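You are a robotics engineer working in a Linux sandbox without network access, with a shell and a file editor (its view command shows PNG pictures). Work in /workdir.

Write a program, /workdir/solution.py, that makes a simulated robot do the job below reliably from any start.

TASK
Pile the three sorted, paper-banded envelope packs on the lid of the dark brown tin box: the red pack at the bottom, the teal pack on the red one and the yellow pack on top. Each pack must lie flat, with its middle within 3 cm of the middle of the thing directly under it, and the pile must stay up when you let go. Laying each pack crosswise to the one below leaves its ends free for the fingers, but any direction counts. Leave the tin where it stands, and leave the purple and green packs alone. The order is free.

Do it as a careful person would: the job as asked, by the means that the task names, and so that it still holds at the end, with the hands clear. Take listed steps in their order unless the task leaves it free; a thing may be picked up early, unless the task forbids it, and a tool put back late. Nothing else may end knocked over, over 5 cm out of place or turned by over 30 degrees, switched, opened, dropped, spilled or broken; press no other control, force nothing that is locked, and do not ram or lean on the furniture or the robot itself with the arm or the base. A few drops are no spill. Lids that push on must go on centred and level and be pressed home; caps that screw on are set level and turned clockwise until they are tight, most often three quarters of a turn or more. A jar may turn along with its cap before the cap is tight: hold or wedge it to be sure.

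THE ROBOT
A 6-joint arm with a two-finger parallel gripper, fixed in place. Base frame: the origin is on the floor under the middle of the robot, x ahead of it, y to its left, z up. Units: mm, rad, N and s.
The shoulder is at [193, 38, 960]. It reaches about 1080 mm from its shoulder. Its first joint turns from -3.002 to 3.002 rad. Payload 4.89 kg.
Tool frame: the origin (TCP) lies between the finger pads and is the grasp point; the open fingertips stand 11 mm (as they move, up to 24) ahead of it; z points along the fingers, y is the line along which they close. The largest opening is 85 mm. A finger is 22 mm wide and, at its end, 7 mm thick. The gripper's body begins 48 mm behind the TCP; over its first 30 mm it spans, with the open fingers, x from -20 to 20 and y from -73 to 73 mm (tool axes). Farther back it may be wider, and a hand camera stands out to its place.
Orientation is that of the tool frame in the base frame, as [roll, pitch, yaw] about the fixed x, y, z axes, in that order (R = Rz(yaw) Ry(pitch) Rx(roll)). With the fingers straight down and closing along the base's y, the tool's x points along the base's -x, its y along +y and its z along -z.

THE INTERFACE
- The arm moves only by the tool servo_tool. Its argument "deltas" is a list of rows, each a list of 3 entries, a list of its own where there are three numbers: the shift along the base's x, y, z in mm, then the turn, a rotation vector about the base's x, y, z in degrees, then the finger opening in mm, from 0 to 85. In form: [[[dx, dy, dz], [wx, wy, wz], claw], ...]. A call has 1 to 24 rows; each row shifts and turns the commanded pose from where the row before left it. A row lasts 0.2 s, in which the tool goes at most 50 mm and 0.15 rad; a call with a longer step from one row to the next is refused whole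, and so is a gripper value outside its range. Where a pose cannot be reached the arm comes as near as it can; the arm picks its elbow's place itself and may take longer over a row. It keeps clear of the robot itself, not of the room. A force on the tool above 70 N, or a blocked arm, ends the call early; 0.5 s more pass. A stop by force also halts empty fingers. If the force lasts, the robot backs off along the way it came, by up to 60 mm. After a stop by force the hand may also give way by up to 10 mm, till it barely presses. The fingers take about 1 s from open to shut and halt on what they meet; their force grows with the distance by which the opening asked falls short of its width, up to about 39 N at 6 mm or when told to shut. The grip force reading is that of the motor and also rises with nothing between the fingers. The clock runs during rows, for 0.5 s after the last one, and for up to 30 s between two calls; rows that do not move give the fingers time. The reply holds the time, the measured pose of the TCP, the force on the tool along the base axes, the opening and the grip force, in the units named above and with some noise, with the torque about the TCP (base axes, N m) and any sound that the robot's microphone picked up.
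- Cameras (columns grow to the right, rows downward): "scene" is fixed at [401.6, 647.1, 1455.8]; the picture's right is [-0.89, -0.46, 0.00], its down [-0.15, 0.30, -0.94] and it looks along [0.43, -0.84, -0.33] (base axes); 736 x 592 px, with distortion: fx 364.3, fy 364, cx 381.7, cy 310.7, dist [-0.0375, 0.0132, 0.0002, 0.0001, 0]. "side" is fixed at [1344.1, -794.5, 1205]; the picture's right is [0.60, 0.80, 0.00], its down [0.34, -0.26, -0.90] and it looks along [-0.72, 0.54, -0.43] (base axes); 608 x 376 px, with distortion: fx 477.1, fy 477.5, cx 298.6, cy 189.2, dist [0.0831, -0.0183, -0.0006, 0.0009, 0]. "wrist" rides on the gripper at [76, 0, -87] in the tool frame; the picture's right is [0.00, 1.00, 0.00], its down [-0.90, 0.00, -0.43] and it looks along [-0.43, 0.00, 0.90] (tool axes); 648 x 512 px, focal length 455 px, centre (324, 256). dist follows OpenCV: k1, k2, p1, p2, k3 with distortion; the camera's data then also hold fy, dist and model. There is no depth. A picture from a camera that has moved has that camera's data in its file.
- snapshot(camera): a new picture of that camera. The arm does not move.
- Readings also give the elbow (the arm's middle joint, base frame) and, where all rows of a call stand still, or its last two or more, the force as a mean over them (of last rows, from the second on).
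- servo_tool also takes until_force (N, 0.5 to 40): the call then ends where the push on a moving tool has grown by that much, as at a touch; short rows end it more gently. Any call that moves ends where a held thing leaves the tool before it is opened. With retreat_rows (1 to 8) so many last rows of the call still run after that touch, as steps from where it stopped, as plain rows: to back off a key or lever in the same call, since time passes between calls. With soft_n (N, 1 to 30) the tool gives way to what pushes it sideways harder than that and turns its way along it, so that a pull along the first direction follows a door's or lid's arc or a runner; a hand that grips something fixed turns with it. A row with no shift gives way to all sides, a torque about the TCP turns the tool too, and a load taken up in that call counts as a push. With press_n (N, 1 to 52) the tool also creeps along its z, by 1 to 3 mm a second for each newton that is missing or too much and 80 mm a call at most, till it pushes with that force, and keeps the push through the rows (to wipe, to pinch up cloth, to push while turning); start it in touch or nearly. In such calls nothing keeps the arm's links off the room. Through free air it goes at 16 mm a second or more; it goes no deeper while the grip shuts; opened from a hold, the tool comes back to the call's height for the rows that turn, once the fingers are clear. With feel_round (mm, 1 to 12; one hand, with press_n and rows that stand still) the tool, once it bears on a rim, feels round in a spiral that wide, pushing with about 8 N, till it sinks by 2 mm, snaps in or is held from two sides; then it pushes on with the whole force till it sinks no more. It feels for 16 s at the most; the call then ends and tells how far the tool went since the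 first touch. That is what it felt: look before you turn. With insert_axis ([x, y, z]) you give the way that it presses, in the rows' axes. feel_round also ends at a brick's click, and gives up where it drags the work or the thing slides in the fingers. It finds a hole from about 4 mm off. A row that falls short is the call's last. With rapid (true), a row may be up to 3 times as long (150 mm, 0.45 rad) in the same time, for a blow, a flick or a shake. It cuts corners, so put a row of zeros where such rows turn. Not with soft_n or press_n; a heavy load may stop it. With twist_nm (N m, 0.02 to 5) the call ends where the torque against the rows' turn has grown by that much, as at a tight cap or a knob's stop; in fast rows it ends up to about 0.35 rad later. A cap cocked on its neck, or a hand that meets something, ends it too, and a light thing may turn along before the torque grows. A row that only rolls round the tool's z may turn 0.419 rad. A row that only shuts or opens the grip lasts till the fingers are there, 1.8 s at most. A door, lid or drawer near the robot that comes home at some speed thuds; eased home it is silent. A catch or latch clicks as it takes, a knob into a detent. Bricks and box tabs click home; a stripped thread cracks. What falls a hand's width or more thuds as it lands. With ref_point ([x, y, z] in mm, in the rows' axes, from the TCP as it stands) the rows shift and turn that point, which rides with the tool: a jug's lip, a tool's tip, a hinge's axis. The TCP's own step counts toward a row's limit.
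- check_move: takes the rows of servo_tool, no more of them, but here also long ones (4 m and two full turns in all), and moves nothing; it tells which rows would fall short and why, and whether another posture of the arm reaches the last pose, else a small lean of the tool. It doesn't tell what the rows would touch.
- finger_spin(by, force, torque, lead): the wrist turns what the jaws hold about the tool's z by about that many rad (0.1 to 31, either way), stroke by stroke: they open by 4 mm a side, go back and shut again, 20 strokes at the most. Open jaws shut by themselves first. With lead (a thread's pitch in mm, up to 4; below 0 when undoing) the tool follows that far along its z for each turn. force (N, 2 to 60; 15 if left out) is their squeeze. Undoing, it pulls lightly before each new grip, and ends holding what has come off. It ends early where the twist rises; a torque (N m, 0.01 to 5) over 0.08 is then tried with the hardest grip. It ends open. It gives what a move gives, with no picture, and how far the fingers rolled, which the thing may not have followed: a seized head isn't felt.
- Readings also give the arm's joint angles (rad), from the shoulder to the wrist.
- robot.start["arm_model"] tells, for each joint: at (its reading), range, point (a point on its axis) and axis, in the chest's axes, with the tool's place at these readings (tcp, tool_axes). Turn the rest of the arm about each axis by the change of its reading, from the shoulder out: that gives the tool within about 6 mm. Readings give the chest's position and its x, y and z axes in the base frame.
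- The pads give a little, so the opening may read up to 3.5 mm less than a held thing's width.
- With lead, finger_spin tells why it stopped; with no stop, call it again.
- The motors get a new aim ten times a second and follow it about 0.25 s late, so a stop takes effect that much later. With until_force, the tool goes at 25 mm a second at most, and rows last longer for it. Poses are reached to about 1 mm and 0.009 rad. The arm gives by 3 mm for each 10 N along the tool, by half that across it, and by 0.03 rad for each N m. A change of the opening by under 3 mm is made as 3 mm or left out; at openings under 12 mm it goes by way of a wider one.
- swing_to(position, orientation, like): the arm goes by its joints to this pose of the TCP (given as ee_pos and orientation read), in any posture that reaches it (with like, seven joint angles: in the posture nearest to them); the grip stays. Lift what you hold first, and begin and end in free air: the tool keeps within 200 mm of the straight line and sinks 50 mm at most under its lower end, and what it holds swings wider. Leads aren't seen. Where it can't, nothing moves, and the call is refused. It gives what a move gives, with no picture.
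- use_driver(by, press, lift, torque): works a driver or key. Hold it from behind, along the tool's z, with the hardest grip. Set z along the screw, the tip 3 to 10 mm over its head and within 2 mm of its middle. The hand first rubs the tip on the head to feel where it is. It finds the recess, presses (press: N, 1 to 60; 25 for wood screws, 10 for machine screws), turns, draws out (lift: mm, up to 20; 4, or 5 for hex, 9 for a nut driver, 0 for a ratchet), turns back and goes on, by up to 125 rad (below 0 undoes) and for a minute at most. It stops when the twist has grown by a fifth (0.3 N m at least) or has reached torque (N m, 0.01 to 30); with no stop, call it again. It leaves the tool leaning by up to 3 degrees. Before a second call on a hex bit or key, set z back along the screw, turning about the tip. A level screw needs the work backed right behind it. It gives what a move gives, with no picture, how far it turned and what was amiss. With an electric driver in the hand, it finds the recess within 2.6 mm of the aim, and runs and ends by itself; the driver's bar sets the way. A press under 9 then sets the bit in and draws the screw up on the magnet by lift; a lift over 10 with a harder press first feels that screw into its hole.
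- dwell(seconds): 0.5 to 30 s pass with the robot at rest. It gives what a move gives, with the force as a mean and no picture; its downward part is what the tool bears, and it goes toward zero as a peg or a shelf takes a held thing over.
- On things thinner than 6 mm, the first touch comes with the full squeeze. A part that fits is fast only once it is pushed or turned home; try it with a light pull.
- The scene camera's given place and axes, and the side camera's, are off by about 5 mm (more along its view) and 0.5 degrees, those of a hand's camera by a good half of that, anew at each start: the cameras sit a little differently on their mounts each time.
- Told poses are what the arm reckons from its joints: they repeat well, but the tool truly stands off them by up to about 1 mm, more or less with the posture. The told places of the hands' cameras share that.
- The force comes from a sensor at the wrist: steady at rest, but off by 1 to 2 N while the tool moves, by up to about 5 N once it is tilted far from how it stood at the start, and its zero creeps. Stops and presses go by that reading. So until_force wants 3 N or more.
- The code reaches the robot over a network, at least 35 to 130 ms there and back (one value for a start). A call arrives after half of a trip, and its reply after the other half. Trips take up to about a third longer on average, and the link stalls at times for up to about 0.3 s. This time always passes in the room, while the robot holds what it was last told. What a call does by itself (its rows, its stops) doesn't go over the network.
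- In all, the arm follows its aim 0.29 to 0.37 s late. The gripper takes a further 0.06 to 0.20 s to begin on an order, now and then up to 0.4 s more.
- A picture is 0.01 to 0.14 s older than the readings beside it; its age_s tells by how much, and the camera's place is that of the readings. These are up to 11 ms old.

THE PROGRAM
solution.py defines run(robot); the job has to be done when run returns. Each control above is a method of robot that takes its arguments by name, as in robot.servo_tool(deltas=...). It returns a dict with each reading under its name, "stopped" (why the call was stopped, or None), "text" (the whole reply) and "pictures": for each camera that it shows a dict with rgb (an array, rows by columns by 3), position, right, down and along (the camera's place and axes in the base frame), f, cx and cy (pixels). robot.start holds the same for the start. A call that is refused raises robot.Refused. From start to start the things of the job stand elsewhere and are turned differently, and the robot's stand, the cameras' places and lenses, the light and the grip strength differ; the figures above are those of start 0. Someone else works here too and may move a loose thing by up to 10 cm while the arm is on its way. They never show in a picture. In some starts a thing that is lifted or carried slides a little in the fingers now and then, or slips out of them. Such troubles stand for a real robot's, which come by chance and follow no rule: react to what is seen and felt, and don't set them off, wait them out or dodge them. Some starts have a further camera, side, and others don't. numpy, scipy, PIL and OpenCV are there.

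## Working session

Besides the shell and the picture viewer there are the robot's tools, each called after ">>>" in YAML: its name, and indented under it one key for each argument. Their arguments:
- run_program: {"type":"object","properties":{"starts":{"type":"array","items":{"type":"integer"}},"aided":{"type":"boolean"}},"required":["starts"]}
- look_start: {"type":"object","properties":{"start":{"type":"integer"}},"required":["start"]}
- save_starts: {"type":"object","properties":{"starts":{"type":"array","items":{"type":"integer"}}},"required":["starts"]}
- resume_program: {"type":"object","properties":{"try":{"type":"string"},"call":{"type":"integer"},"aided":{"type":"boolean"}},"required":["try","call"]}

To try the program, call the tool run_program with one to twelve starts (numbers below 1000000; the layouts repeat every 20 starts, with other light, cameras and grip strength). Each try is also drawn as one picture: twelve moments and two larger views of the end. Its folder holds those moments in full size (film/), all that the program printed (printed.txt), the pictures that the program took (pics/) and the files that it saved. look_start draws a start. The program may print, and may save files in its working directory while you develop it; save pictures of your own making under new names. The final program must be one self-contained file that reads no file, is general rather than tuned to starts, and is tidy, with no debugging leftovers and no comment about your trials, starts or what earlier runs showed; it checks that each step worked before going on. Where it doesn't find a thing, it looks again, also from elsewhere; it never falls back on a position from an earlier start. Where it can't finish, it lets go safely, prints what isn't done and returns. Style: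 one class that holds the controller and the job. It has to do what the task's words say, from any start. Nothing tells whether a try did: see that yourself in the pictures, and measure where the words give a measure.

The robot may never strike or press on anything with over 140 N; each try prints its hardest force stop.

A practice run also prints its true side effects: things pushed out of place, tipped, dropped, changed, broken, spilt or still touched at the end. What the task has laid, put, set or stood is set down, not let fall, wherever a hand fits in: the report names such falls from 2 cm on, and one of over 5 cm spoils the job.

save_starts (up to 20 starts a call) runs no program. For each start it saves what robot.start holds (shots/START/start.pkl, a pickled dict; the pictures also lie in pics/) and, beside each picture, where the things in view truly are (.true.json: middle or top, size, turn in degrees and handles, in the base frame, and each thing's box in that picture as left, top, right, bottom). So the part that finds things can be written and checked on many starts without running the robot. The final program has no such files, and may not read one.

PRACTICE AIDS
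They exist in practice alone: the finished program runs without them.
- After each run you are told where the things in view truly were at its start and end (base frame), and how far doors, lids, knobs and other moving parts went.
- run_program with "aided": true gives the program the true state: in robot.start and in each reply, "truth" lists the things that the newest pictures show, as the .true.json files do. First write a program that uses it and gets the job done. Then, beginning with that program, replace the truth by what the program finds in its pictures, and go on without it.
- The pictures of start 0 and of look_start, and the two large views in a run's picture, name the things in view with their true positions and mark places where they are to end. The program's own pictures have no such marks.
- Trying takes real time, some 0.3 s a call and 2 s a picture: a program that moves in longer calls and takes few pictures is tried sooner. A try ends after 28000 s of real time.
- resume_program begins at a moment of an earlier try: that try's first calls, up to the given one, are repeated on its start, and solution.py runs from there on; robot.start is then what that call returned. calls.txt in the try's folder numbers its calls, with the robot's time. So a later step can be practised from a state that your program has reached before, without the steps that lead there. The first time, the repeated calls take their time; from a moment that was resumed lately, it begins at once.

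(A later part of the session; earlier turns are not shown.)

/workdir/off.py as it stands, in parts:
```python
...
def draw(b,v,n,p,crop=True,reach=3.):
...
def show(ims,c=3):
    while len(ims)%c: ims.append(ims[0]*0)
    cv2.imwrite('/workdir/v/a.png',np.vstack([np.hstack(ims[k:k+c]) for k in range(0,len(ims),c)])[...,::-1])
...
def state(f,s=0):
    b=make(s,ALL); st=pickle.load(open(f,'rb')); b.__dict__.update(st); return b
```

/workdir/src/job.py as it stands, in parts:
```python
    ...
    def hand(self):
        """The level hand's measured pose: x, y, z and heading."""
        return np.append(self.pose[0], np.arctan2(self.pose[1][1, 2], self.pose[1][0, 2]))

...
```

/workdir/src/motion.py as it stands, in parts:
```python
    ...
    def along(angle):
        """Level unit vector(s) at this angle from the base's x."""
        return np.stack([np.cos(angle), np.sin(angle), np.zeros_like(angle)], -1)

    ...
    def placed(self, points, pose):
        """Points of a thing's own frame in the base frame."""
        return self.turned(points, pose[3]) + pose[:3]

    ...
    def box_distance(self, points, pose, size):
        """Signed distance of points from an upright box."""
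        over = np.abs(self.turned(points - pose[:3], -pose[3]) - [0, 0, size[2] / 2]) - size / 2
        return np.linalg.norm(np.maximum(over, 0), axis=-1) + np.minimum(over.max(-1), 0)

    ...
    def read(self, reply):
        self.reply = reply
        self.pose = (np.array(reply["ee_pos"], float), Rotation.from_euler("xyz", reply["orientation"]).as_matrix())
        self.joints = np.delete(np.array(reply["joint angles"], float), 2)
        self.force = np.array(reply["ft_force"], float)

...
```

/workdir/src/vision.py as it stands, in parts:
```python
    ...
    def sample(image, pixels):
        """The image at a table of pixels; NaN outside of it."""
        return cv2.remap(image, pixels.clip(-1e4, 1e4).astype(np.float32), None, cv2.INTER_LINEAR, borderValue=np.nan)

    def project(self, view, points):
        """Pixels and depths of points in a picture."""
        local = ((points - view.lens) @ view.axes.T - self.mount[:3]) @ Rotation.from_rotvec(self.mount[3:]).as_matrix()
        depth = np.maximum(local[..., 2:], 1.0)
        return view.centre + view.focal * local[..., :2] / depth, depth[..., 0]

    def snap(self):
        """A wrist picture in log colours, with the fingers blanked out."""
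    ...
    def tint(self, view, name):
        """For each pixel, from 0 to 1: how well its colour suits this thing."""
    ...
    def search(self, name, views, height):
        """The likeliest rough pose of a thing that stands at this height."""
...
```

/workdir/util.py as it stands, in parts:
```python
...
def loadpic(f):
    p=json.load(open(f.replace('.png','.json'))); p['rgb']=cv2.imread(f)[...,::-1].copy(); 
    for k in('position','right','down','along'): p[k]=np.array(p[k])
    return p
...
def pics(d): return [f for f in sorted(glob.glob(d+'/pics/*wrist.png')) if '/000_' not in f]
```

```bash
cd /workdir; grep -n -A60 '>> pinch red' runs/012_start0/log.txt | head -75 | cut -c1-230; for s in 0 1 2; do echo == $s; grep -B3 '!!' runs/012_start$s/log.txt | cut -c1-200; done
```

```text
73:>> pinch red [558.1 -110.8 742.8 -37.5d]
74-      #41 servo t63.8 n20 pos[ 555.3  -52.1 1113.1] F[-4.2  0.2 -2.3] w44.5  
75-  < travel q[-0.8, 0.1, 1.7, 1.0, 0.7, 1.0] -> True cpu 0.0
76-      #42 swing t66.3 n0 pos[ 710.4 -212.2 1330.8] F[-3.4 -0.1 -4.8] w44.5  
77-      #43 servo t70.8 n18 pos[514.9 -77.6 742.7] F[-0.4 -0.6 -3.2] w44.5  
78-  < travel q[-0.25, 0.91, 2.49, 1.82, -1.97, 1.57] -> True cpu 0.0
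79-      #44 servo t71.7 n1 pos[514.9 -77.7 742.8] F[-0.4 -0.6 -3.1] w44.5  
80-      #45 servo t74.9 n12 pos[ 558.2 -111.   742.6] F[-0.5 -0.4 -3.4] w44.5  
81-      #46 servo t76.5 n1 pos[ 558.  -111.   742.6] F[-0.9 -0.3 -3.3] w15.5  
82-      #47 servo t77.5 n1 pos[ 558.  -111.   742.6] F[-0.6 -0.8 -3.1] w15.5  
83-      #48 pic11 truth env [ 625 -156  743] y0 t0 | sea [ 800 -364  782] y-111 t0 | env [ 729 -634  743] y0 t0 | env [834  47 743] y0 t0
84-  < fit red [625.8 -156.8 734.6 -0.3d] (v11) -> ([626.2 -156.2 734.3 -0.4d], 1.00, 39) cpu 0.0
85-  < seen_hold red [81.7 4.8 -8.0 37.1d] v11 -> [81.6 5.5 -8.3 37.0d] cpu 0.0
86-  < pinch red [558.1 -110.8 742.8 -37.5d] -> ([81.7 4.8 -8.0 37.1d], [81.6 5.5 -8.3 37.0d]) cpu 0.1
87->> lay red tin [81.7 4.8 -8.0 37.1d] [81.6 5.5 -8.3 37.0d]
88-      #49 servo t79.0 n3 pos[ 557.5 -110.7  757.2] F[-0.4 -1.  -4.7] w15.5  
89-      #50 servo t82.0 n11 pos[ 627.4 -110.8  879.3] F[-0.6 -1.2 -4.5] w15.5  
90-      #51 servo t84.2 n7 pos[ 719.5 -340.1  880.2] F[-1.6 -0.7 -4.7] w15.5  
91-  < travel q[-0.81, 0.65, 1.87, 0.95, -1.11, 1.57] -> True cpu 0.0
92-      #52 servo t85.2 n1 pos[ 720.2 -338.8  879.9] F[-1.2 -0.7 -5. ] w15.5  
93-      #53 servo t86.2 n1 pos[ 720.2 -338.8  879.9] F[-1.7 -0.8 -4.8] w15.5  
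94-      #54 pic12 truth env [ 798 -362  880] y17 t0 | sea [ 800 -364  782] y-111 t0 | env [ 729 -634  743] y0 t0 | env [834  47 743] y0 t0
95-  < fit red [798.7 -362.0 871.6 16.7d] (v12) -> ([798.2 -361.9 871.7 17.0d], 1.00, 40) cpu 0.0
96-  < seen_hold red [81.6 5.5 -8.3 37.0d] v12 -> [81.2 5.4 -8.2 37.3d] cpu 0.0
97-  < fit tin [799.7 -363.4 734.8 69.4d] (v12) -> ([804.1 -368.6 734.8 69.1d], 0.88, 28) cpu 0.0
98-      #55 servo t88.4 n2 pos[ 720.1 -339.   847.8] F[-1.9 -1.3 -4.3] w15.5  
99-      #56 servo t89.8 n3 pos[ 720.1 -339.   847.8] F[-1.9 -1.3 -4.2] w15.5  
100-      #57 servo t94.3 n24 pos[ 720.2 -339.   837.4] F[-1.4 -0.8 -2.1] w15.5 stopped in row 19: the force on the tool changed by as much as was asked; the commanded pose now lies on the row's line, as far along as the tool got 
101-  < touch 837.77 10.00 -> True cpu 0.0
102-      #58 servo t95.3 n1 pos[ 720.2 -339.   837.4] F[-1.2 -0.9 -2.6] w15.5  
103-      #59 pic13 truth env [ 798 -362  838] y17 t0 | sea [ 800 -364  782] y-111 t0 | env [ 729 -634  743] y0 t0 | env [834  47 743] y0 t0
104-  < fit red [798.7 -362.2 829.1 16.7d] (v13) -> ([796.7 -360.2 829.4 18.6d], 0.92, 35) cpu 0.0
105-  < seen_hold red [81.6 5.5 -8.3 37.0d] v13 -> [79.1 6.6 -8.0 38.9d] cpu 0.0
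106-      #60 servo t96.9 n1 pos[ 720.1 -339.   837.4] F[-1.5 -1.2 -3.3] w24.5  
107-      #61 servo t98.0 n2 pos[ 720.2 -339.   837.4] F[-1.8 -1.1 -3. ] w24.5  
108-      #62 servo t100.2 n7 pos[ 668.5 -319.8  837.6] F[-0.8 -1.2 -3.6] w24.5  
109-      #63 servo t101.6 n3 pos[ 668.3 -319.8  927.2] F[-1.8 -1.  -4. ] w24.5  
110-  < lay red tin [81.7 4.8 -8.0 37.1d] [81.6 5.5 -8.3 37.0d] -> None cpu 0.1
111->> survey 1
112-      #64 servo t104.5 n11 pos[ 711.  -212.1 1331. ] F[-4.  -0.2 -4.4] w85.2  
113-  < travel q[-0.8, 0.1, 1.7, 1.0, -0.7, 1.0] -> True cpu 0.0
114-      #65 swing t107.1 n0 pos[ 554.8  -51.5 1113.4] F[-3.7 -0.1 -1.2] w85.2  
115-      #66 servo t111.5 n18 pos[ 540.1 -444.7 1179.3] F[0.  0.  0.1] w85.2  
116-  < travel q[-0.95, 0.37, 1.03, 1.4, 1.57, -0.47] -> True cpu 0.0
117-      #67 servo t112.5 n1 pos[ 540.2 -444.2 1179.4] F[ 0.1  0.1 -0.2] w85.2  
118-      #68 pic14 truth env [ 798 -362  838] y17 t0 | sea [ 800 -364  782] y-111 t0 | env [ 729 -634  743] y0 t0 | env [834  47 743] y0 t0
119-      #69 servo t114.6 n6 pos[ 674.5 -305.8 1109.5] F[-1.  -0.4 -0.5] w85.2  
120-  < travel q[-0.66, 0.44, 1.11, 1.55, 1.57, 0.53] -> True cpu 0.0
121-      #70 servo t115.6 n1 pos[ 674.2 -306.2 1109.7] F[-0.9 -0.5 -0.2] w85.2  
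122-      #71 pic15 truth env [ 798 -362  838] y17 t0 | sea [ 800 -364  782] y-111 t0 | env [ 729 -634  743] y0 t0 | env [834  47 743] y0 t0
123-      #72 servo t118.3 n9 pos[ 621.4 -187.6 1197.7] F[-0.2 -0.8  0. ] w85.2  
124-  < travel q[-0.55, 0.21, 1.19, 1.41, 1.57, -0.53] -> True cpu 0.0
125-      #73 servo t119.3 n1 pos[ 621.6 -187.8 1197.7] F[-0.5 -0.4 -0.1] w85.2  
126-      #74 pic16 truth env [ 798 -362  838] y17 t0 | sea [ 800 -364  782] y-111 t0 | env [ 729 -634  743] y0 t0 | env [834  47 743] y0 t0
127-      #75 servo t122.2 n10 pos[ 675.3  -27.1 1134. ] F[-0.3 -0.7  0.4] w85.2  
128-  < travel q[-0.26, 0.26, 1.3, 1.56, 1.57, -1.5] -> True cpu 0.0
129-      #76 servo t123.2 n1 pos[ 675.3  -27.4 1134. ] F[-0.6 -0.8  0.4] w85.2  
130-      #77 pic17 truth env [ 798 -362  838] y17 t0 | sea [ 800 -364  782] y-111 t0 | env [ 729 -634  743] y0 t0 | env [834  47 743] y0 t0
131-      #78 servo t125.9 n9 pos[ 608.7  162.9 1180.6] F[ 0.   0.2 -0.1] w85.2  
132-  < travel q[0.05, 0.16, 1.3, 1.46, 1.57, -0.05] -> True cpu 0.0
133-      #79 servo t126.9 n1 pos[ 608.8  162.6 1180.7] F[-0.4  0.1 -0.2] w85.2  
== 0
      #112 servo t189.6 n1 pos[ 748.1 -283.9  895.9] F[ 0.8 -0.3 -3.3] w15.5  
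      #113 pic24 truth env [ 798 -362  838] y17 t0 | sea [ 800 -364  782] y-111 t0 | env [ 796 -355  896] y-20 t0 | env [834  47 743] y0 t0
  < fit teal [797.3 -359.7 887.5 -23.6d] (v24) -> ([770.2 -301.7 890.1 -24.2d], 0.61, 14) cpu 0.0
!! the teal pack does not lie in the fingers as it should
--
  < fit teal [796.7 -360.3 887.4 -24.3d] (v33) -> ([768.7 -311.8 889.3 9.7d], 0.69, 31) cpu 0.0
  < seen_hold teal [90.6 12.0 -8.3 40.8d] v33 -> [34.8 7.1 -6.4 74.7d] cpu 0.0
  < fit red [797.9 -362.3 829.8 17.0d] (v33) -> ([797.5 -360.8 829.8 17.0d], 0.73, 66) cpu 0.0
!! the teal pack cannot be laid as it is held
--
      #214 servo t386.1 n1 pos[ 556.3 -594.6  742.4] F[-1.  -1.1 -3.3] w15.5  
      #215 pic41 truth env [ 798 -362  838] y17 t0 | sea [ 800 -364  782] y-111 t0 | env [ 627 -637  743] y0 t0 | env [834  47 743] y0 t0
  < fit teal [626.5 -637.5 734.4 0.4d] (v41) -> ([577.9 -653.5 737.0 -1.1d], 0.88, 15) cpu 0.0
!! the teal pack does not lie in the fingers as it should
--
      #262 servo t475.2 n1 pos[ 748.  -283.4  895. ] F[ 1.3 -0.4 -3.7] w15.5  
      #263 pic50 truth env [ 798 -362  838] y17 t0 | sea [ 800 -364  782] y-111 t0 | env [ 796 -355  895] y-20 t0 | env [834  47 743] y0 t0
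  < fit teal [796.3 -355.2 886.8 -20.8d] (v50) -> ([768.6 -311.3 889.4 10.5d], 0.56, 25) cpu 0.0
!! the teal pack does not lie in the fingers as it should
== 1
      #107 servo t187.0 n1 pos[ 552.8 -390.9  742. ] F[ 1.4  2.3 -2. ] w15.6  
      #108 pic23 truth env [ 861 -193  838] y-12 t0 | sea [ 865 -192  782] y-129 t0 | env [ 626 -371  743] y0 t1 | env [675 259 743] y0 t0
  < fit teal [625.8 -369.0 734.0 0.1d] (v23) -> ([638.7 -377.4 731.8 -4.8d], 1.00, 17) cpu 0.0
!! the teal pack does not lie in the fingers as it should
--
      #148 servo t271.4 n1 pos[ 552.  -391.9  742.4] F[ 1.7  2.2 -1.6] w15.6  
      #149 pic31 truth env [ 861 -193  838] y-12 t0 | sea [ 865 -192  782] y-129 t0 | env [ 626 -371  743] y0 t0 | env [675 259 743] y0 t0
  < fit teal [625.2 -368.9 734.4 0.3d] (v31) -> ([625.1 -369.5 734.4 0.5d], 0.92, 11) cpu 0.0
!! the teal pack does not lie in the fingers as it should
--
      #191 servo t358.4 n1 pos[ 552.1 -391.6  742.7] F[ 1.5  1.4 -0.5] w15.6  
      #192 pic39 truth env [ 861 -193  838] y-12 t0 | sea [ 865 -192  782] y-129 t0 | env [ 626 -371  743] y1 t0 | env [675 259 743] y0 t0
  < fit teal [625.7 -368.9 734.7 0.3d] (v39) -> ([625.6 -369.7 734.7 0.6d], 0.92, 11) cpu 0.0
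!! the teal pack does not lie in the fingers as it should
--
      #233 pic47 truth env [ 861 -193  838] y-12 t0 | sea [ 865 -192  782] y-129 t0 | env [ 626 -371  743] y1 t0 | env [675 259 743] y0 t0
  < fit teal [625.7 -368.9 734.2 0.5d] (v47) -> ([640.2 -377.0 731.9 -3.8d], 1.00, 18) cpu 0.0
  < seen_hold teal [52.1 56.3 -8.0 30.6d] v47 -> [68.7 56.6 -10.3 26.2d] cpu 0.0
!! the teal pack has been moved
== 2
      #43 servo t75.8 n1 pos[ 553.9 -176.3  742.7] F[ 3.3  0.6 -2.4] w15.5  
      #44 pic10 truth env [ 627 -157  743] y0 t0 | sea [ 725 -379  782] y-19 t0 | env [ 747 -601  743] y0 t0 | env [805 -11 743] y0 t0
  < fit red [626.1 -156.5 734.7 -0.2d] (v10) -> ([627.0 -157.6 733.3 0.4d], 1.00, 14) cpu 0.0
!! the red pack does not lie in the fingers as it should
--
      #84 servo t149.5 n1 pos[ 554.7 -176.1  742.7] F[ 2.7  0.1 -1.1] w15.5  
      #85 pic18 truth env [ 627 -157  743] y0 t0 | sea [ 725 -379  782] y-19 t0 | env [ 747 -601  743] y0 t0 | env [805 -11 743] y0 t0
  < fit red [625.7 -156.3 734.7 -0.0d] (v18) -> ([626.5 -157.5 733.5 0.6d], 1.00, 14) cpu 0.0
!! the red pack does not lie in the fingers as it should
--
      #125 servo t225.7 n1 pos[ 554.6 -175.9  742.7] F[ 3.   0.5 -3.1] w15.5  
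      #126 pic26 truth env [ 627 -157  743] y0 t0 | sea [ 725 -379  782] y-19 t0 | env [ 747 -601  743] y0 t0 | env [805 -11 743] y0 t0
  < fit red [625.7 -155.9 734.7 0.2d] (v26) -> ([626.7 -157.0 733.3 0.8d], 1.00, 14) cpu 0.0
!! the red pack does not lie in the fingers as it should
--
      #167 servo t300.0 n1 pos[ 554.9 -176.   742.7] F[ 2.5 -0.2 -2.7] w15.5  
      #168 pic34 truth env [ 627 -157  743] y0 t0 | sea [ 725 -379  782] y-19 t0 | env [ 747 -601  743] y0 t0 | env [805 -11 743] y0 t0
  < fit red [625.7 -156.0 734.7 0.3d] (v34) -> ([626.0 -157.0 733.3 0.8d], 1.00, 14) cpu 0.0
!! the red pack does not lie in the fingers as it should
```

```bash
cd /workdir && cat >> off.py <<'EOF'
def shot(run,k):
    """solution state at the k-th picture of a dev run, and that picture as a view"""
    b=state(f'runs/{run}/pic_{k:03d}.pkl'); f=pics(f'runs/{run}')[k-1]; pose=b.pose
    b.reply={'grip_width':b.__dict__.pop('grip')}; p=loadpic(f); b.robot.pic=p; b.rest=lambda *a:True; v=b.snap(); v.rgb=p['rgb']
    T=b.truth; b.T=None if not T else {n:np.array([*t['centre'][:2],t['centre'][2]-t['size'][2]/2,np.radians(t['yaw'])]) for n,t in zip(util.NAMES,T)}
    return b,v
EOF
cat > t13.py <<'EOF'
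from off import *
import sys
ims=[]
for run,k,n in eval(sys.argv[1]):
    b,v=shot(run,k); m=draw(b,v,n,b.T[n],crop=False,reach=eval(sys.argv[2]) if len(sys.argv)>2 else 5.)
    t=b.tint(v,n); t=cv2.resize(np.dstack([np.nan_to_num(t,nan=.3)*255,np.nan_to_num(t)*255,np.nan_to_num(t)*255]).astype('u1'),None,fx=2,fy=2)
    ims.append(cv2.resize(np.hstack([m[:,300:1000],t[:,500:800]]),None,fx=.6,fy=.6,interpolation=cv2.INTER_AREA))
show(ims)
EOF
python3 t13.py "[('012_start0',11,'red'),('012_start0',23,'teal'),('012_start0',24,'teal'),('012_start1',23,'teal'),('012_start2',10,'red'),('012_start0',13,'red')]"; sed -n '/>> pinch teal/,/!!/p' runs/012_start0/log.txt | head -30 | cut -c1-200
```

```text
>> pinch teal [556.3 -584.6 742.8 -45.0d]
      #100 servo t166.2 n21 pos[ 554.7  -52.5 1114. ] F[-4.3 -0.1 -1.6] w44.5  
  < travel q[-0.8, 0.1, 1.7, 1.0, 0.7, 1.0] -> True cpu 0.0
      #101 swing t168.8 n0 pos[ 710.6 -212.3 1330.8] F[-3.6 -0.3 -4.5] w44.5  
      #102 servo t173.4 n19 pos[ 517.7 -545.8  742.7] F[-0.2 -1.2 -2.9] w44.5  
  < travel q[-1.21, 0.92, 1.93, 1.28, -1.15, 1.57] -> True cpu 0.0
      #103 servo t174.4 n1 pos[ 517.9 -545.6  742.7] F[-0.4 -1.4 -2.4] w44.5  
      #104 servo t177.3 n11 pos[ 555.5 -583.8  742.4] F[-0.1 -0.7 -3.1] w44.5  
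      #105 servo t178.9 n1 pos[ 555.4 -583.9  742.7] F[-0.1 -0.2 -2.8] w15.5  
      #106 servo t179.9 n1 pos[ 555.4 -584.   742.7] F[-0.2 -0.3 -3.4] w15.5  
      #107 pic23 truth env [ 798 -362  838] y17 t0 | sea [ 800 -364  782] y-111 t0 | env [ 625 -635  743] y0 t0 | env [834  47 743] y0 t0
  < fit teal [625.3 -636.3 734.7 -0.2d] (v23) -> ([627.4 -638.6 734.3 -3.8d], 0.90, 35) cpu 0.0
  < seen_hold teal [86.4 12.7 -8.0 45.0d] v23 -> [89.5 12.5 -8.4 41.4d] cpu 0.0
  < pinch teal [556.3 -584.6 742.8 -45.0d] -> ([86.4 12.7 -8.0 45.0d], [89.5 12.5 -8.4 41.4d]) cpu 0.1
>> lay teal red [86.4 12.7 -8.0 45.0d] [89.5 12.5 -8.4 41.4d]
      #108 servo t181.5 n3 pos[ 555.3 -583.5  757.9] F[ 0.1 -0.7 -4.6] w15.5  
      #109 servo t184.4 n11 pos[ 625.8 -584.   895.2] F[ 0.1 -1.  -4. ] w15.5  
      #110 servo t187.6 n12 pos[ 747.5 -282.5  895.6] F[ 1.2 -0.5 -3.3] w15.5  
  < travel q[-0.34, 0.76, 1.58, 0.77, -2.37, 1.57] -> True cpu 0.0
      #111 servo t188.6 n1 pos[ 748.2 -283.9  896. ] F[ 1.  -0.3 -3.5] w15.5  
      #112 servo t189.6 n1 pos[ 748.1 -283.9  895.9] F[ 0.8 -0.3 -3.3] w15.5  
      #113 pic24 truth env [ 798 -362  838] y17 t0 | sea [ 800 -364  782] y-111 t0 | env [ 796 -355  896] y-20 t0 | env [834  47 743] y0 t0
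  < fit teal [797.3 -359.7 887.5 -23.6d] (v24) -> ([770.2 -301.7 890.1 -24.2d], 0.61, 14) cpu 0.0
!! the teal pack does not lie in the fingers as it should
>> pinch teal [557.2 -584.9 742.8 -45.0d]
      #153 servo t269.2 n21 pos[ 554.5  -52.1 1112.9] F[-4.2 -0.1 -1.7] w44.5  
  < travel q[-0.8, 0.1, 1.7, 1.0, 0.7, 1.0] -> True cpu 0.0
      #154 swing t271.7 n0 pos[ 711.  -212.3 1330.8] F[-4.4 -0.1 -4.8] w44.5  
      #155 servo t276.3 n19 pos[ 518.2 -546.6  742.6] F[ 0.2 -0.9 -3.2] w44.5  
  < travel q[-1.2, 0.92, 1.92, 1.27, -1.15, 1.57] -> True cpu 0.0
```

View /workdir/v/a.png

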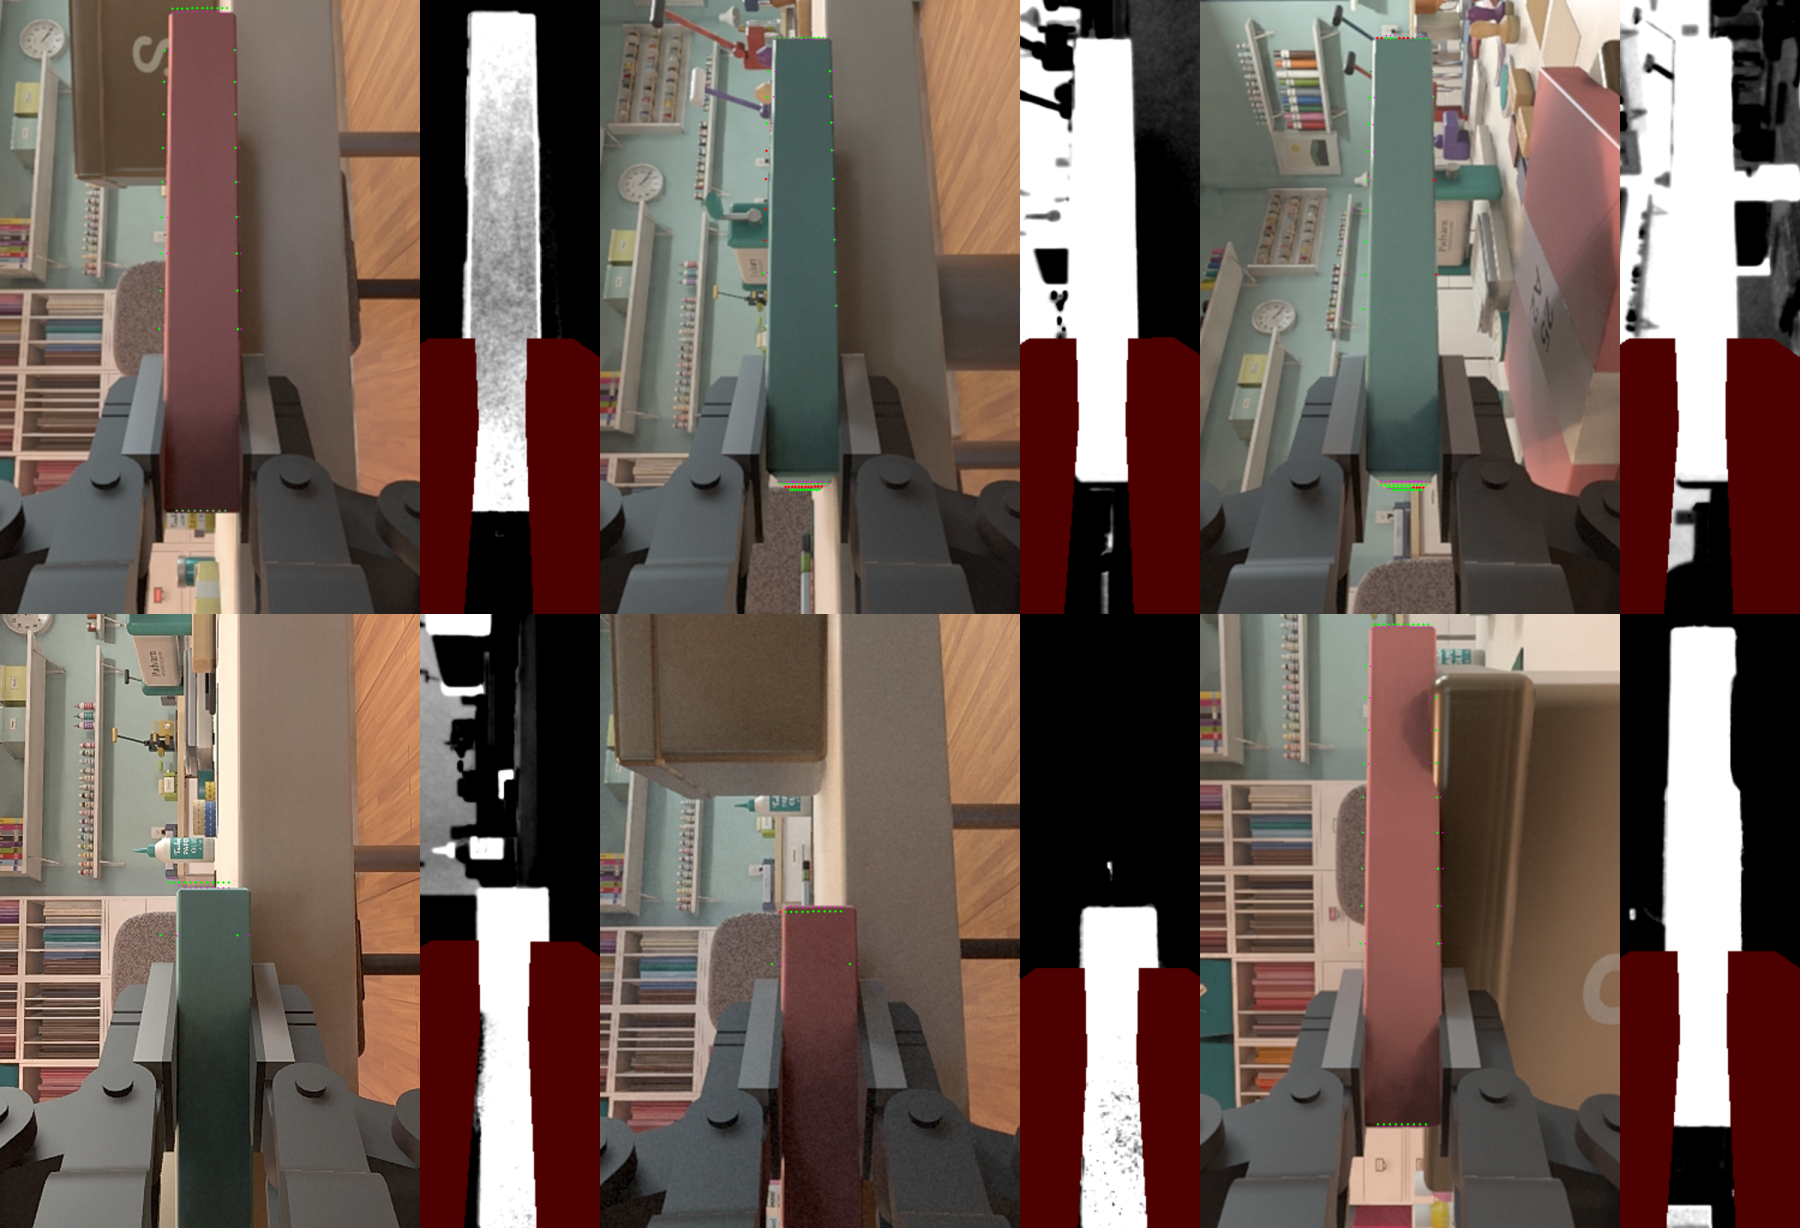

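```bash
cd /workdir && cat > t14.py <<'EOF'
from off import *
import re,glob
def inhand(runs):
    out=[]
    for run in runs:
        L=open(f'runs/{run}/log.txt').read().splitlines()
        for i,l in enumerate(L):
            m=re.search(r'pic(\d+) ',l)
            if m and re.search(r'w1[3-7]\.',L[i-1]):
                n=[re.search(r'>> (pinch|lay) (\w+)',x) for x in L[:i]]; n=[x for x in n if x][-1].group(2)
                out.append((run,int(m.group(1)),n))
    return out
if __name__=='__main__':
    ims=[]
    S=inhand(['012_start0','012_start1','012_start2']); print(S)
    for run,k,n in S:
        b,v=shot(run,k); col=np.log(cv2.GaussianBlur(v.rgb.astype('f4'),(0,0),.8)+6)
        h=b.hand(); th=np.arange(-0.1,1.0,0.002); s=np.arange(-0.14,0.14,0.002)
        D=b.along(h[3]+th)[:,None]+s[:,None]*b.UP
        im=b.sample(col,b.project(v,v.lens+1000*D)[0])
        g=cv2.blur(np.nan_to_num(im),(1,7)); gx=np.linalg.norm(g[:,3:]-g[:,:-3],axis=-1)
        core=np.nan_to_num(im[:,62:78].mean(1)); gy=np.linalg.norm(core[4:]-core[:-4],axis=-1)
        pl=np.zeros((len(th),40,3),'u1')
        for i,x in enumerate(gy): pl[i+2,:int(min(x*100,39))]=255
        pl[:,15]=(255,0,0)
        ims.append(np.hstack([(255*((np.exp(np.nan_to_num(im))-6).clip(0)/255)**.6).clip(0,255).astype('u1'),np.dstack([(gx*600).clip(0,255)]*3).astype('u1'),pl]))
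    show(ims[:18],6)
EOF
python3 t14.py
```

```text
[('012_start0', 11, 'red'), ('012_start0', 12, 'red'), ('012_start0', 13, 'red'), ('012_start0', 23, 'teal'), ('012_start0', 24, 'teal'), ('012_start0', 32, 'teal'), ('012_start0', 33, 'teal'), ('012_start0', 41, 'teal'), ('012_start0', 49, 'teal'), ('012_start0', 50, 'teal'), ('012_start1', 10, 'red'), ('012_start1', 11, 'red'), ('012_start1', 12, 'red'), ('012_start1', 13, 'red'), ('012_start1', 23, 'teal'), ('012_start1', 31, 'teal'), ('012_start1', 39, 'teal'), ('012_start1', 47, 'teal'), ('012_start2', 10, 'red'), ('012_start2', 18, 'red'), ('012_start2', 26, 'red'), ('012_start2', 34, 'red')]
```

View /workdir/v/a.png

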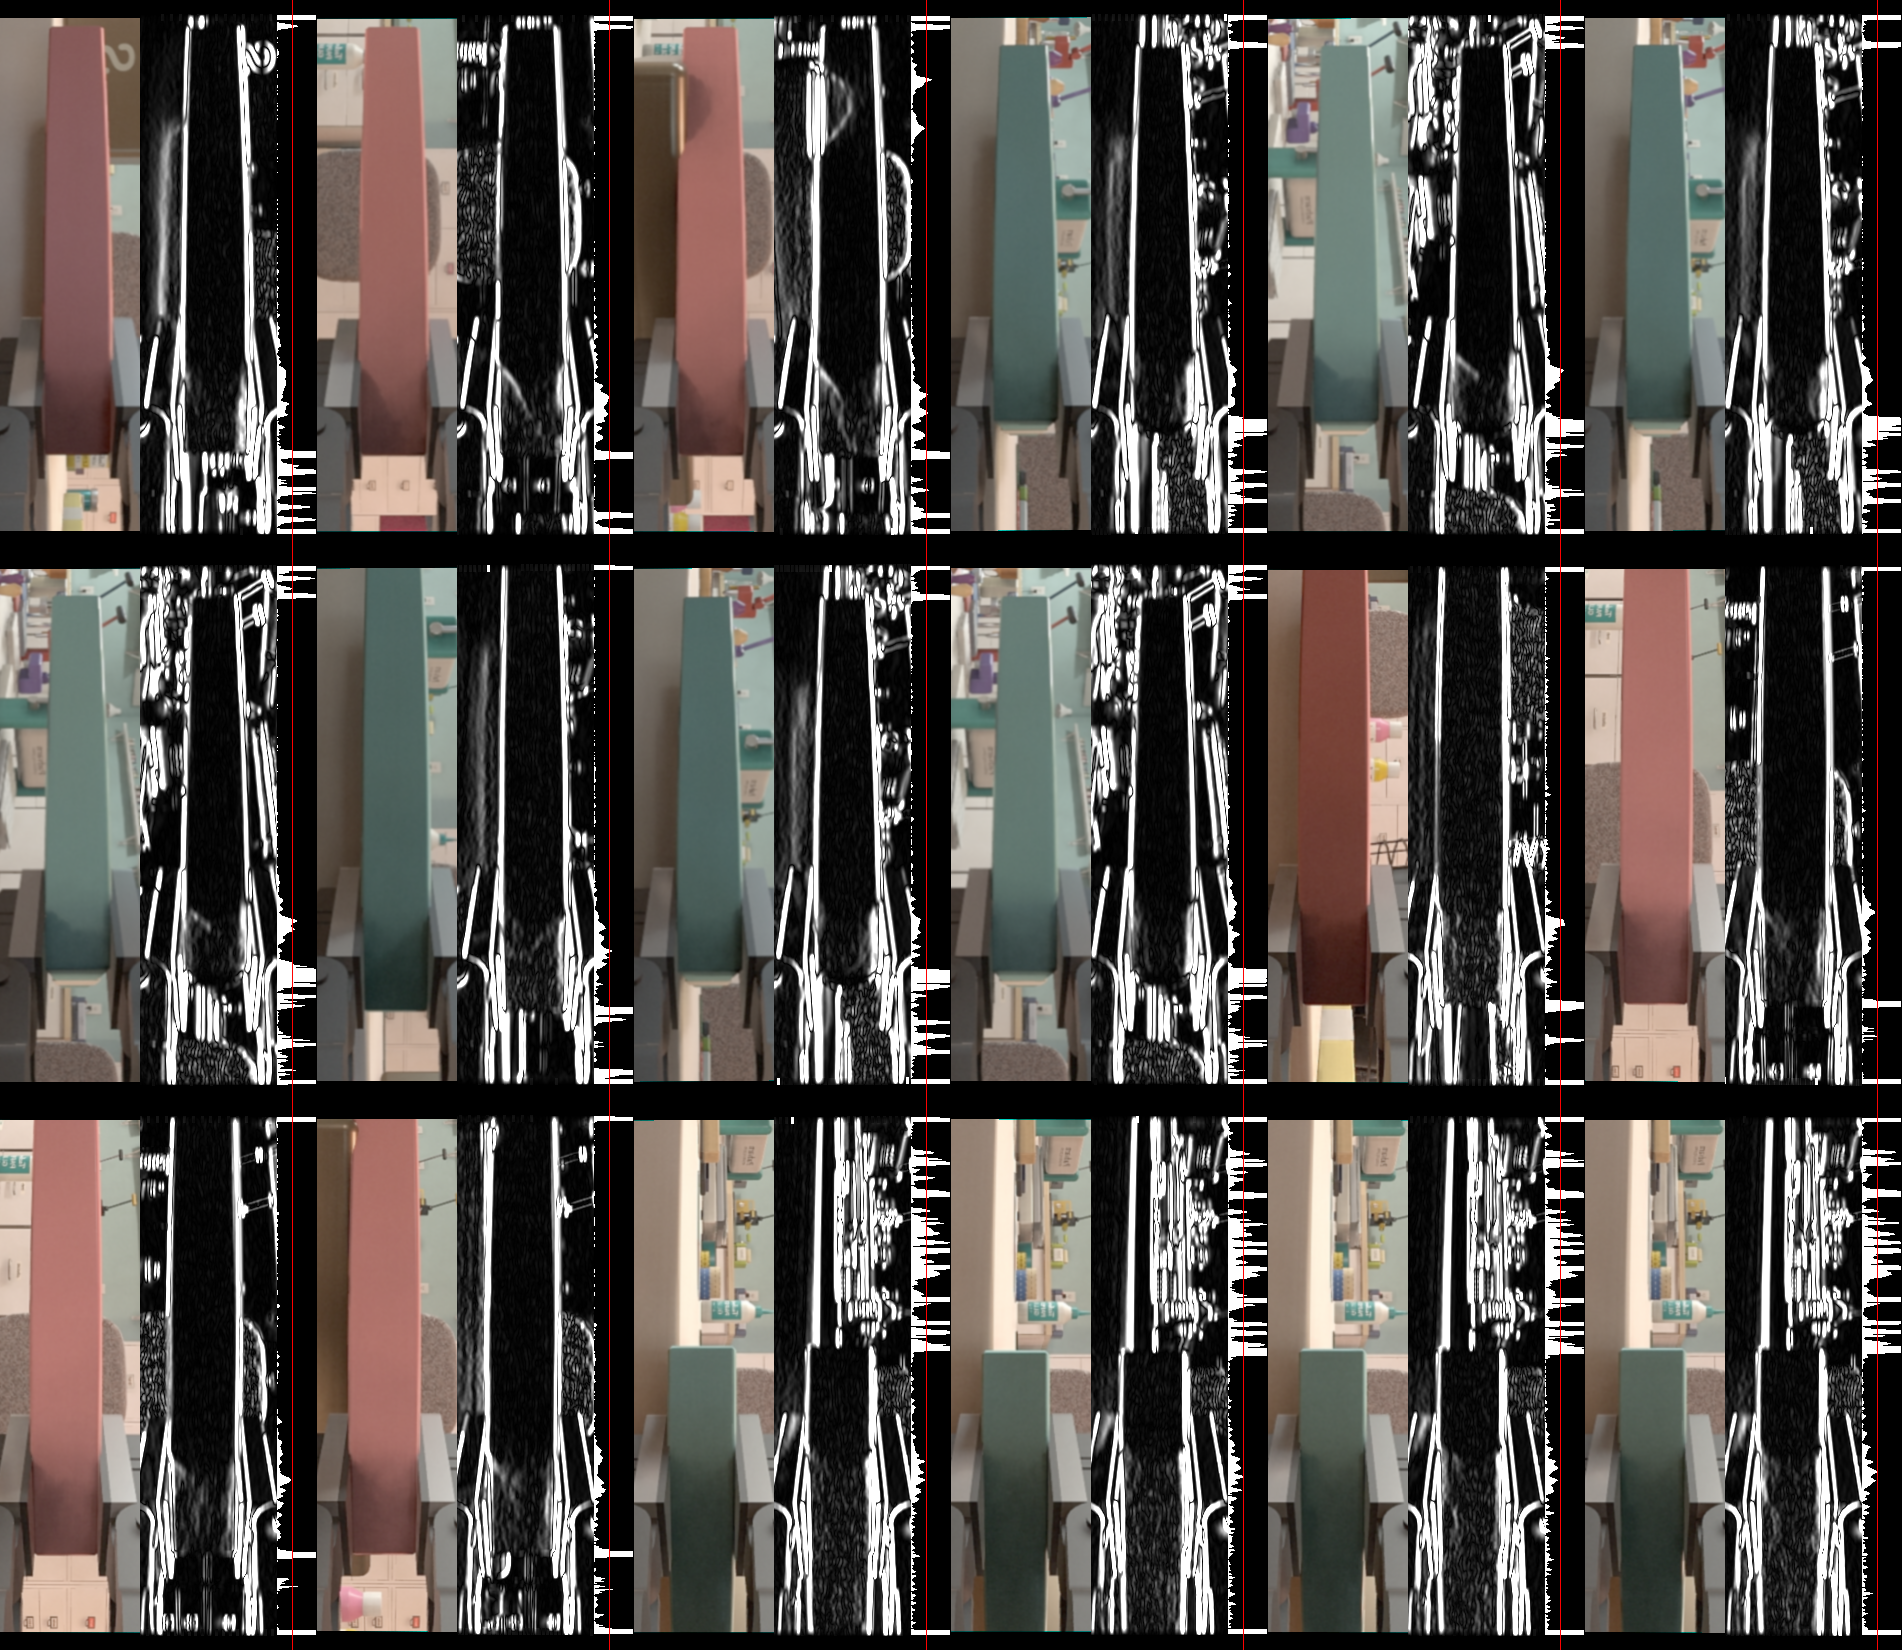

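```bash
cd /workdir && cat > t15.py <<'EOF'
from t14 import *
np.set_printoptions(precision=1,suppress=True,linewidth=220)
from scipy.optimize import least_squares
def scan(b,v,col,thr):
    h=b.hand(); pad=h[:3]+12*b.along(h[3])-v.lens
    st=0.002; th=np.arctan2(pad[1],pad[0])+st*np.arange(-400,401); s=st*np.arange(-50,51)
    im=b.sample(col,b.project(v,v.lens+1000*(b.along(th)[:,None]+s[:,None]*b.UP))[0])
    core=im[:,43:58].mean(1); jump=np.linalg.norm(core[4:]-core[:-4],axis=-1); jump=np.pad(jump,2,constant_values=np.nan)
    stop=~(jump<0.3)
    lo=400-np.argmax(stop[400::-1]); hi=400+np.argmax(stop[400:])
    ends=[th[i+d] for i,d in ((lo,-1),(hi,1)) if np.isfinite(jump[i])]
    rows=np.arange(lo+8,hi-8,8)
    g=cv2.blur(im,(1,7))[rows]; gx=np.linalg.norm(g[:,2:]-g[:,:-2],axis=-1)>thr
    w=(np.argmax(gx[:,49:],1)+np.argmax(gx[:,49::-1],1))*st
    return th[rows],w,np.array(ends)
if __name__=='__main__':
  for run,k,n in inhand(['012_start0','012_start1','012_start2']):
    b,v=shot(run,k); col=np.log(cv2.GaussianBlur(v.rgb.astype('f4'),(0,0),.8)+6); T=b.T[n]
    out=[]
    for thr in (.06,.1,.15,.25):
        th,w,ends=scan(b,v,col,thr)
        r=np.arange(60,260,.25); P=v.lens+r[:,None,None]*b.along(th); P[...,2]=T[2]+8
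        rr=r[np.argmax(b.box_distance(P,T,b.PACK)<0,0)]
        out.append('%.1f(%.1f)'%(np.median(w*rr),np.subtract(*np.percentile(w*rr,(75,25)))))
    C=b.placed(np.array([[x,y,0] for x in(-73,73) for y in (-55.5,55.5)]),T)-v.lens; be=np.arctan2(C[:,1],C[:,0])
    e=[((be-x)*np.linalg.norm(C[:,:2],axis=1))[np.argmin(abs(be-x))] for x in ends]
    print(run,k,n,len(th),*out,np.array(e))
EOF
python3 t15.py
```

```text
012_start0 11 red 53 0.0(0.0) 0.0(0.0) 0.0(0.0) 0.0(0.0) [1.8]
012_start0 12 red 51 0.0(0.0) 0.0(0.0) 0.0(0.0) 0.0(0.0) [0.5 2.2]
012_start0 13 red 51 0.0(0.0) 0.0(0.0) 0.0(0.0) 0.0(0.0) [-0.1  1.9]
012_start0 23 teal 45 0.0(0.0) 0.0(0.0) 0.0(0.0) 0.0(0.0) [0.3 2.2]
012_start0 24 teal 45 0.0(0.0) 0.0(0.0) 0.0(0.0) 0.0(0.0) [0.3 3.1]
012_start0 32 teal 45 0.0(0.0) 0.0(0.0) 0.0(0.0) 0.0(0.0) [0.7 3.2]
012_start0 33 teal 45 0.0(0.0) 0.0(0.0) 0.0(0.0) 0.0(0.0) [-0.5  1.3]
012_start0 41 teal 53 0.0(0.0) 0.0(0.0) 0.0(0.0) 0.0(0.0) [2.8]
012_start0 49 teal 45 0.0(0.0) 0.0(0.0) 0.0(0.0) 0.0(0.0) [-0.   2.3]
012_start0 50 teal 45 0.0(0.0) 0.0(0.0) 0.0(0.0) 0.0(0.0) [0.2 2.8]
012_start1 10 red 52 0.0(0.0) 0.0(0.0) 0.0(0.0) 0.0(0.0) [2.3]
012_start1 11 red 52 0.0(0.0) 0.0(0.0) 0.0(0.0) 0.0(0.0) [2.2]
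012_start1 12 red 52 0.0(0.0) 0.0(0.0) 0.0(0.0) 0.0(0.0) [1.6]
012_start1 13 red 52 0.0(0.0) 0.0(0.0) 0.0(0.0) 0.0(0.0) [2.1]
012_start1 23 teal 33 0.0(0.0) 0.0(0.0) 0.0(0.0) 0.0(0.0) [1.]
012_start1 31 teal 33 0.0(0.0) 0.0(0.0) 0.0(0.0) 0.0(0.0) [1.]
012_start1 39 teal 33 0.0(0.0) 0.0(0.0) 0.0(0.0) 0.0(0.0) [0.2]
012_start1 47 teal 33 0.0(0.0) 0.0(0.0) 0.0(0.0) 0.0(0.0) [0.4]
012_start2 10 red 27 0.0(0.0) 0.0(0.0) 0.0(0.0) 0.0(0.0) [-0.6 20.7]
012_start2 18 red 27 0.0(0.0) 0.0(0.0) 0.0(0.0) 0.0(0.0) [-0.3 21.6]
012_start2 26 red 32 0.0(0.0) 0.0(0.0) 0.0(0.0) 0.0(0.0) [-0.6]
012_start2 34 red 32 0.0(0.0) 0.0(0.0) 0.0(0.0) 0.0(0.0) [-0.7]
```

```bash
cd /workdir && sed -i 's/cv2.blur(im,(1,7))/cv2.blur(np.nan_to_num(im),(1,7))/' t15.py && python3 t15.py; sed -i 's/show(ims\[:18\],6)/show(ims[18:],4)/' t14.py; python3 t14.py >/dev/null
```

```text
012_start0 11 red 53 13.0(0.2) 13.2(0.2) 13.3(0.2) 13.6(0.2) [1.8]
012_start0 12 red 51 13.4(0.6) 13.7(0.5) 13.9(0.5) 14.3(0.6) [0.5 2.2]
012_start0 13 red 51 13.3(5.4) 13.5(3.0) 13.8(1.0) 14.1(0.6) [-0.1  1.9]
012_start0 23 teal 45 13.1(0.2) 13.3(0.3) 13.4(0.2) 13.7(0.2) [0.3 2.2]
012_start0 24 teal 45 13.1(0.4) 13.3(0.5) 13.6(0.4) 13.9(0.4) [0.3 3.1]
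012_start0 32 teal 45 13.1(0.3) 13.3(0.3) 13.5(0.3) 13.7(0.2) [0.7 3.2]
012_start0 33 teal 45 13.0(0.4) 13.3(0.4) 13.5(0.3) 13.9(0.4) [-0.5  1.3]
012_start0 41 teal 53 13.1(0.2) 13.2(0.2) 13.4(0.2) 13.6(0.2) [2.8]
012_start0 49 teal 45 13.1(0.3) 13.2(0.3) 13.4(0.3) 13.7(0.2) [-0.   2.3]
012_start0 50 teal 45 13.1(0.3) 13.3(0.3) 13.5(0.3) 13.8(0.4) [0.2 2.8]
012_start1 10 red 52 13.1(5.6) 13.6(0.5) 13.8(0.9) 13.8(8.1) [2.3]
012_start1 11 red 52 13.7(0.4) 13.8(0.3) 14.0(0.4) 14.2(2.1) [2.2]
012_start1 12 red 52 13.5(0.5) 13.8(0.4) 14.0(0.4) 14.4(0.7) [1.6]
012_start1 13 red 52 13.7(0.7) 13.8(0.5) 13.9(0.7) 14.4(0.3) [2.1]
012_start1 23 teal 33 8.7(9.3) 13.3(1.6) 13.6(0.3) 13.9(0.3) [1.]
012_start1 31 teal 33 4.0(11.4) 12.6(2.9) 13.6(0.4) 13.8(0.3) [1.]
012_start1 39 teal 33 8.3(10.2) 12.3(3.4) 13.6(1.5) 13.9(0.3) [0.2]
012_start1 47 teal 33 6.9(10.6) 12.6(3.0) 13.5(1.0) 13.9(0.3) [0.4]
012_start2 10 red 27 3.7(6.1) 10.4(8.4) 13.7(3.4) 14.2(1.9) [-0.6 20.7]
012_start2 18 red 27 3.7(6.3) 13.3(6.8) 14.0(2.6) 14.3(1.8) [-0.3 21.6]
012_start2 26 red 32 1.5(4.4) 9.6(10.6) 13.1(3.6) 14.1(2.1) [-0.6]
012_start2 34 red 32 2.0(2.6) 9.2(11.2) 13.7(4.1) 13.6(2.1) [-0.7]
```

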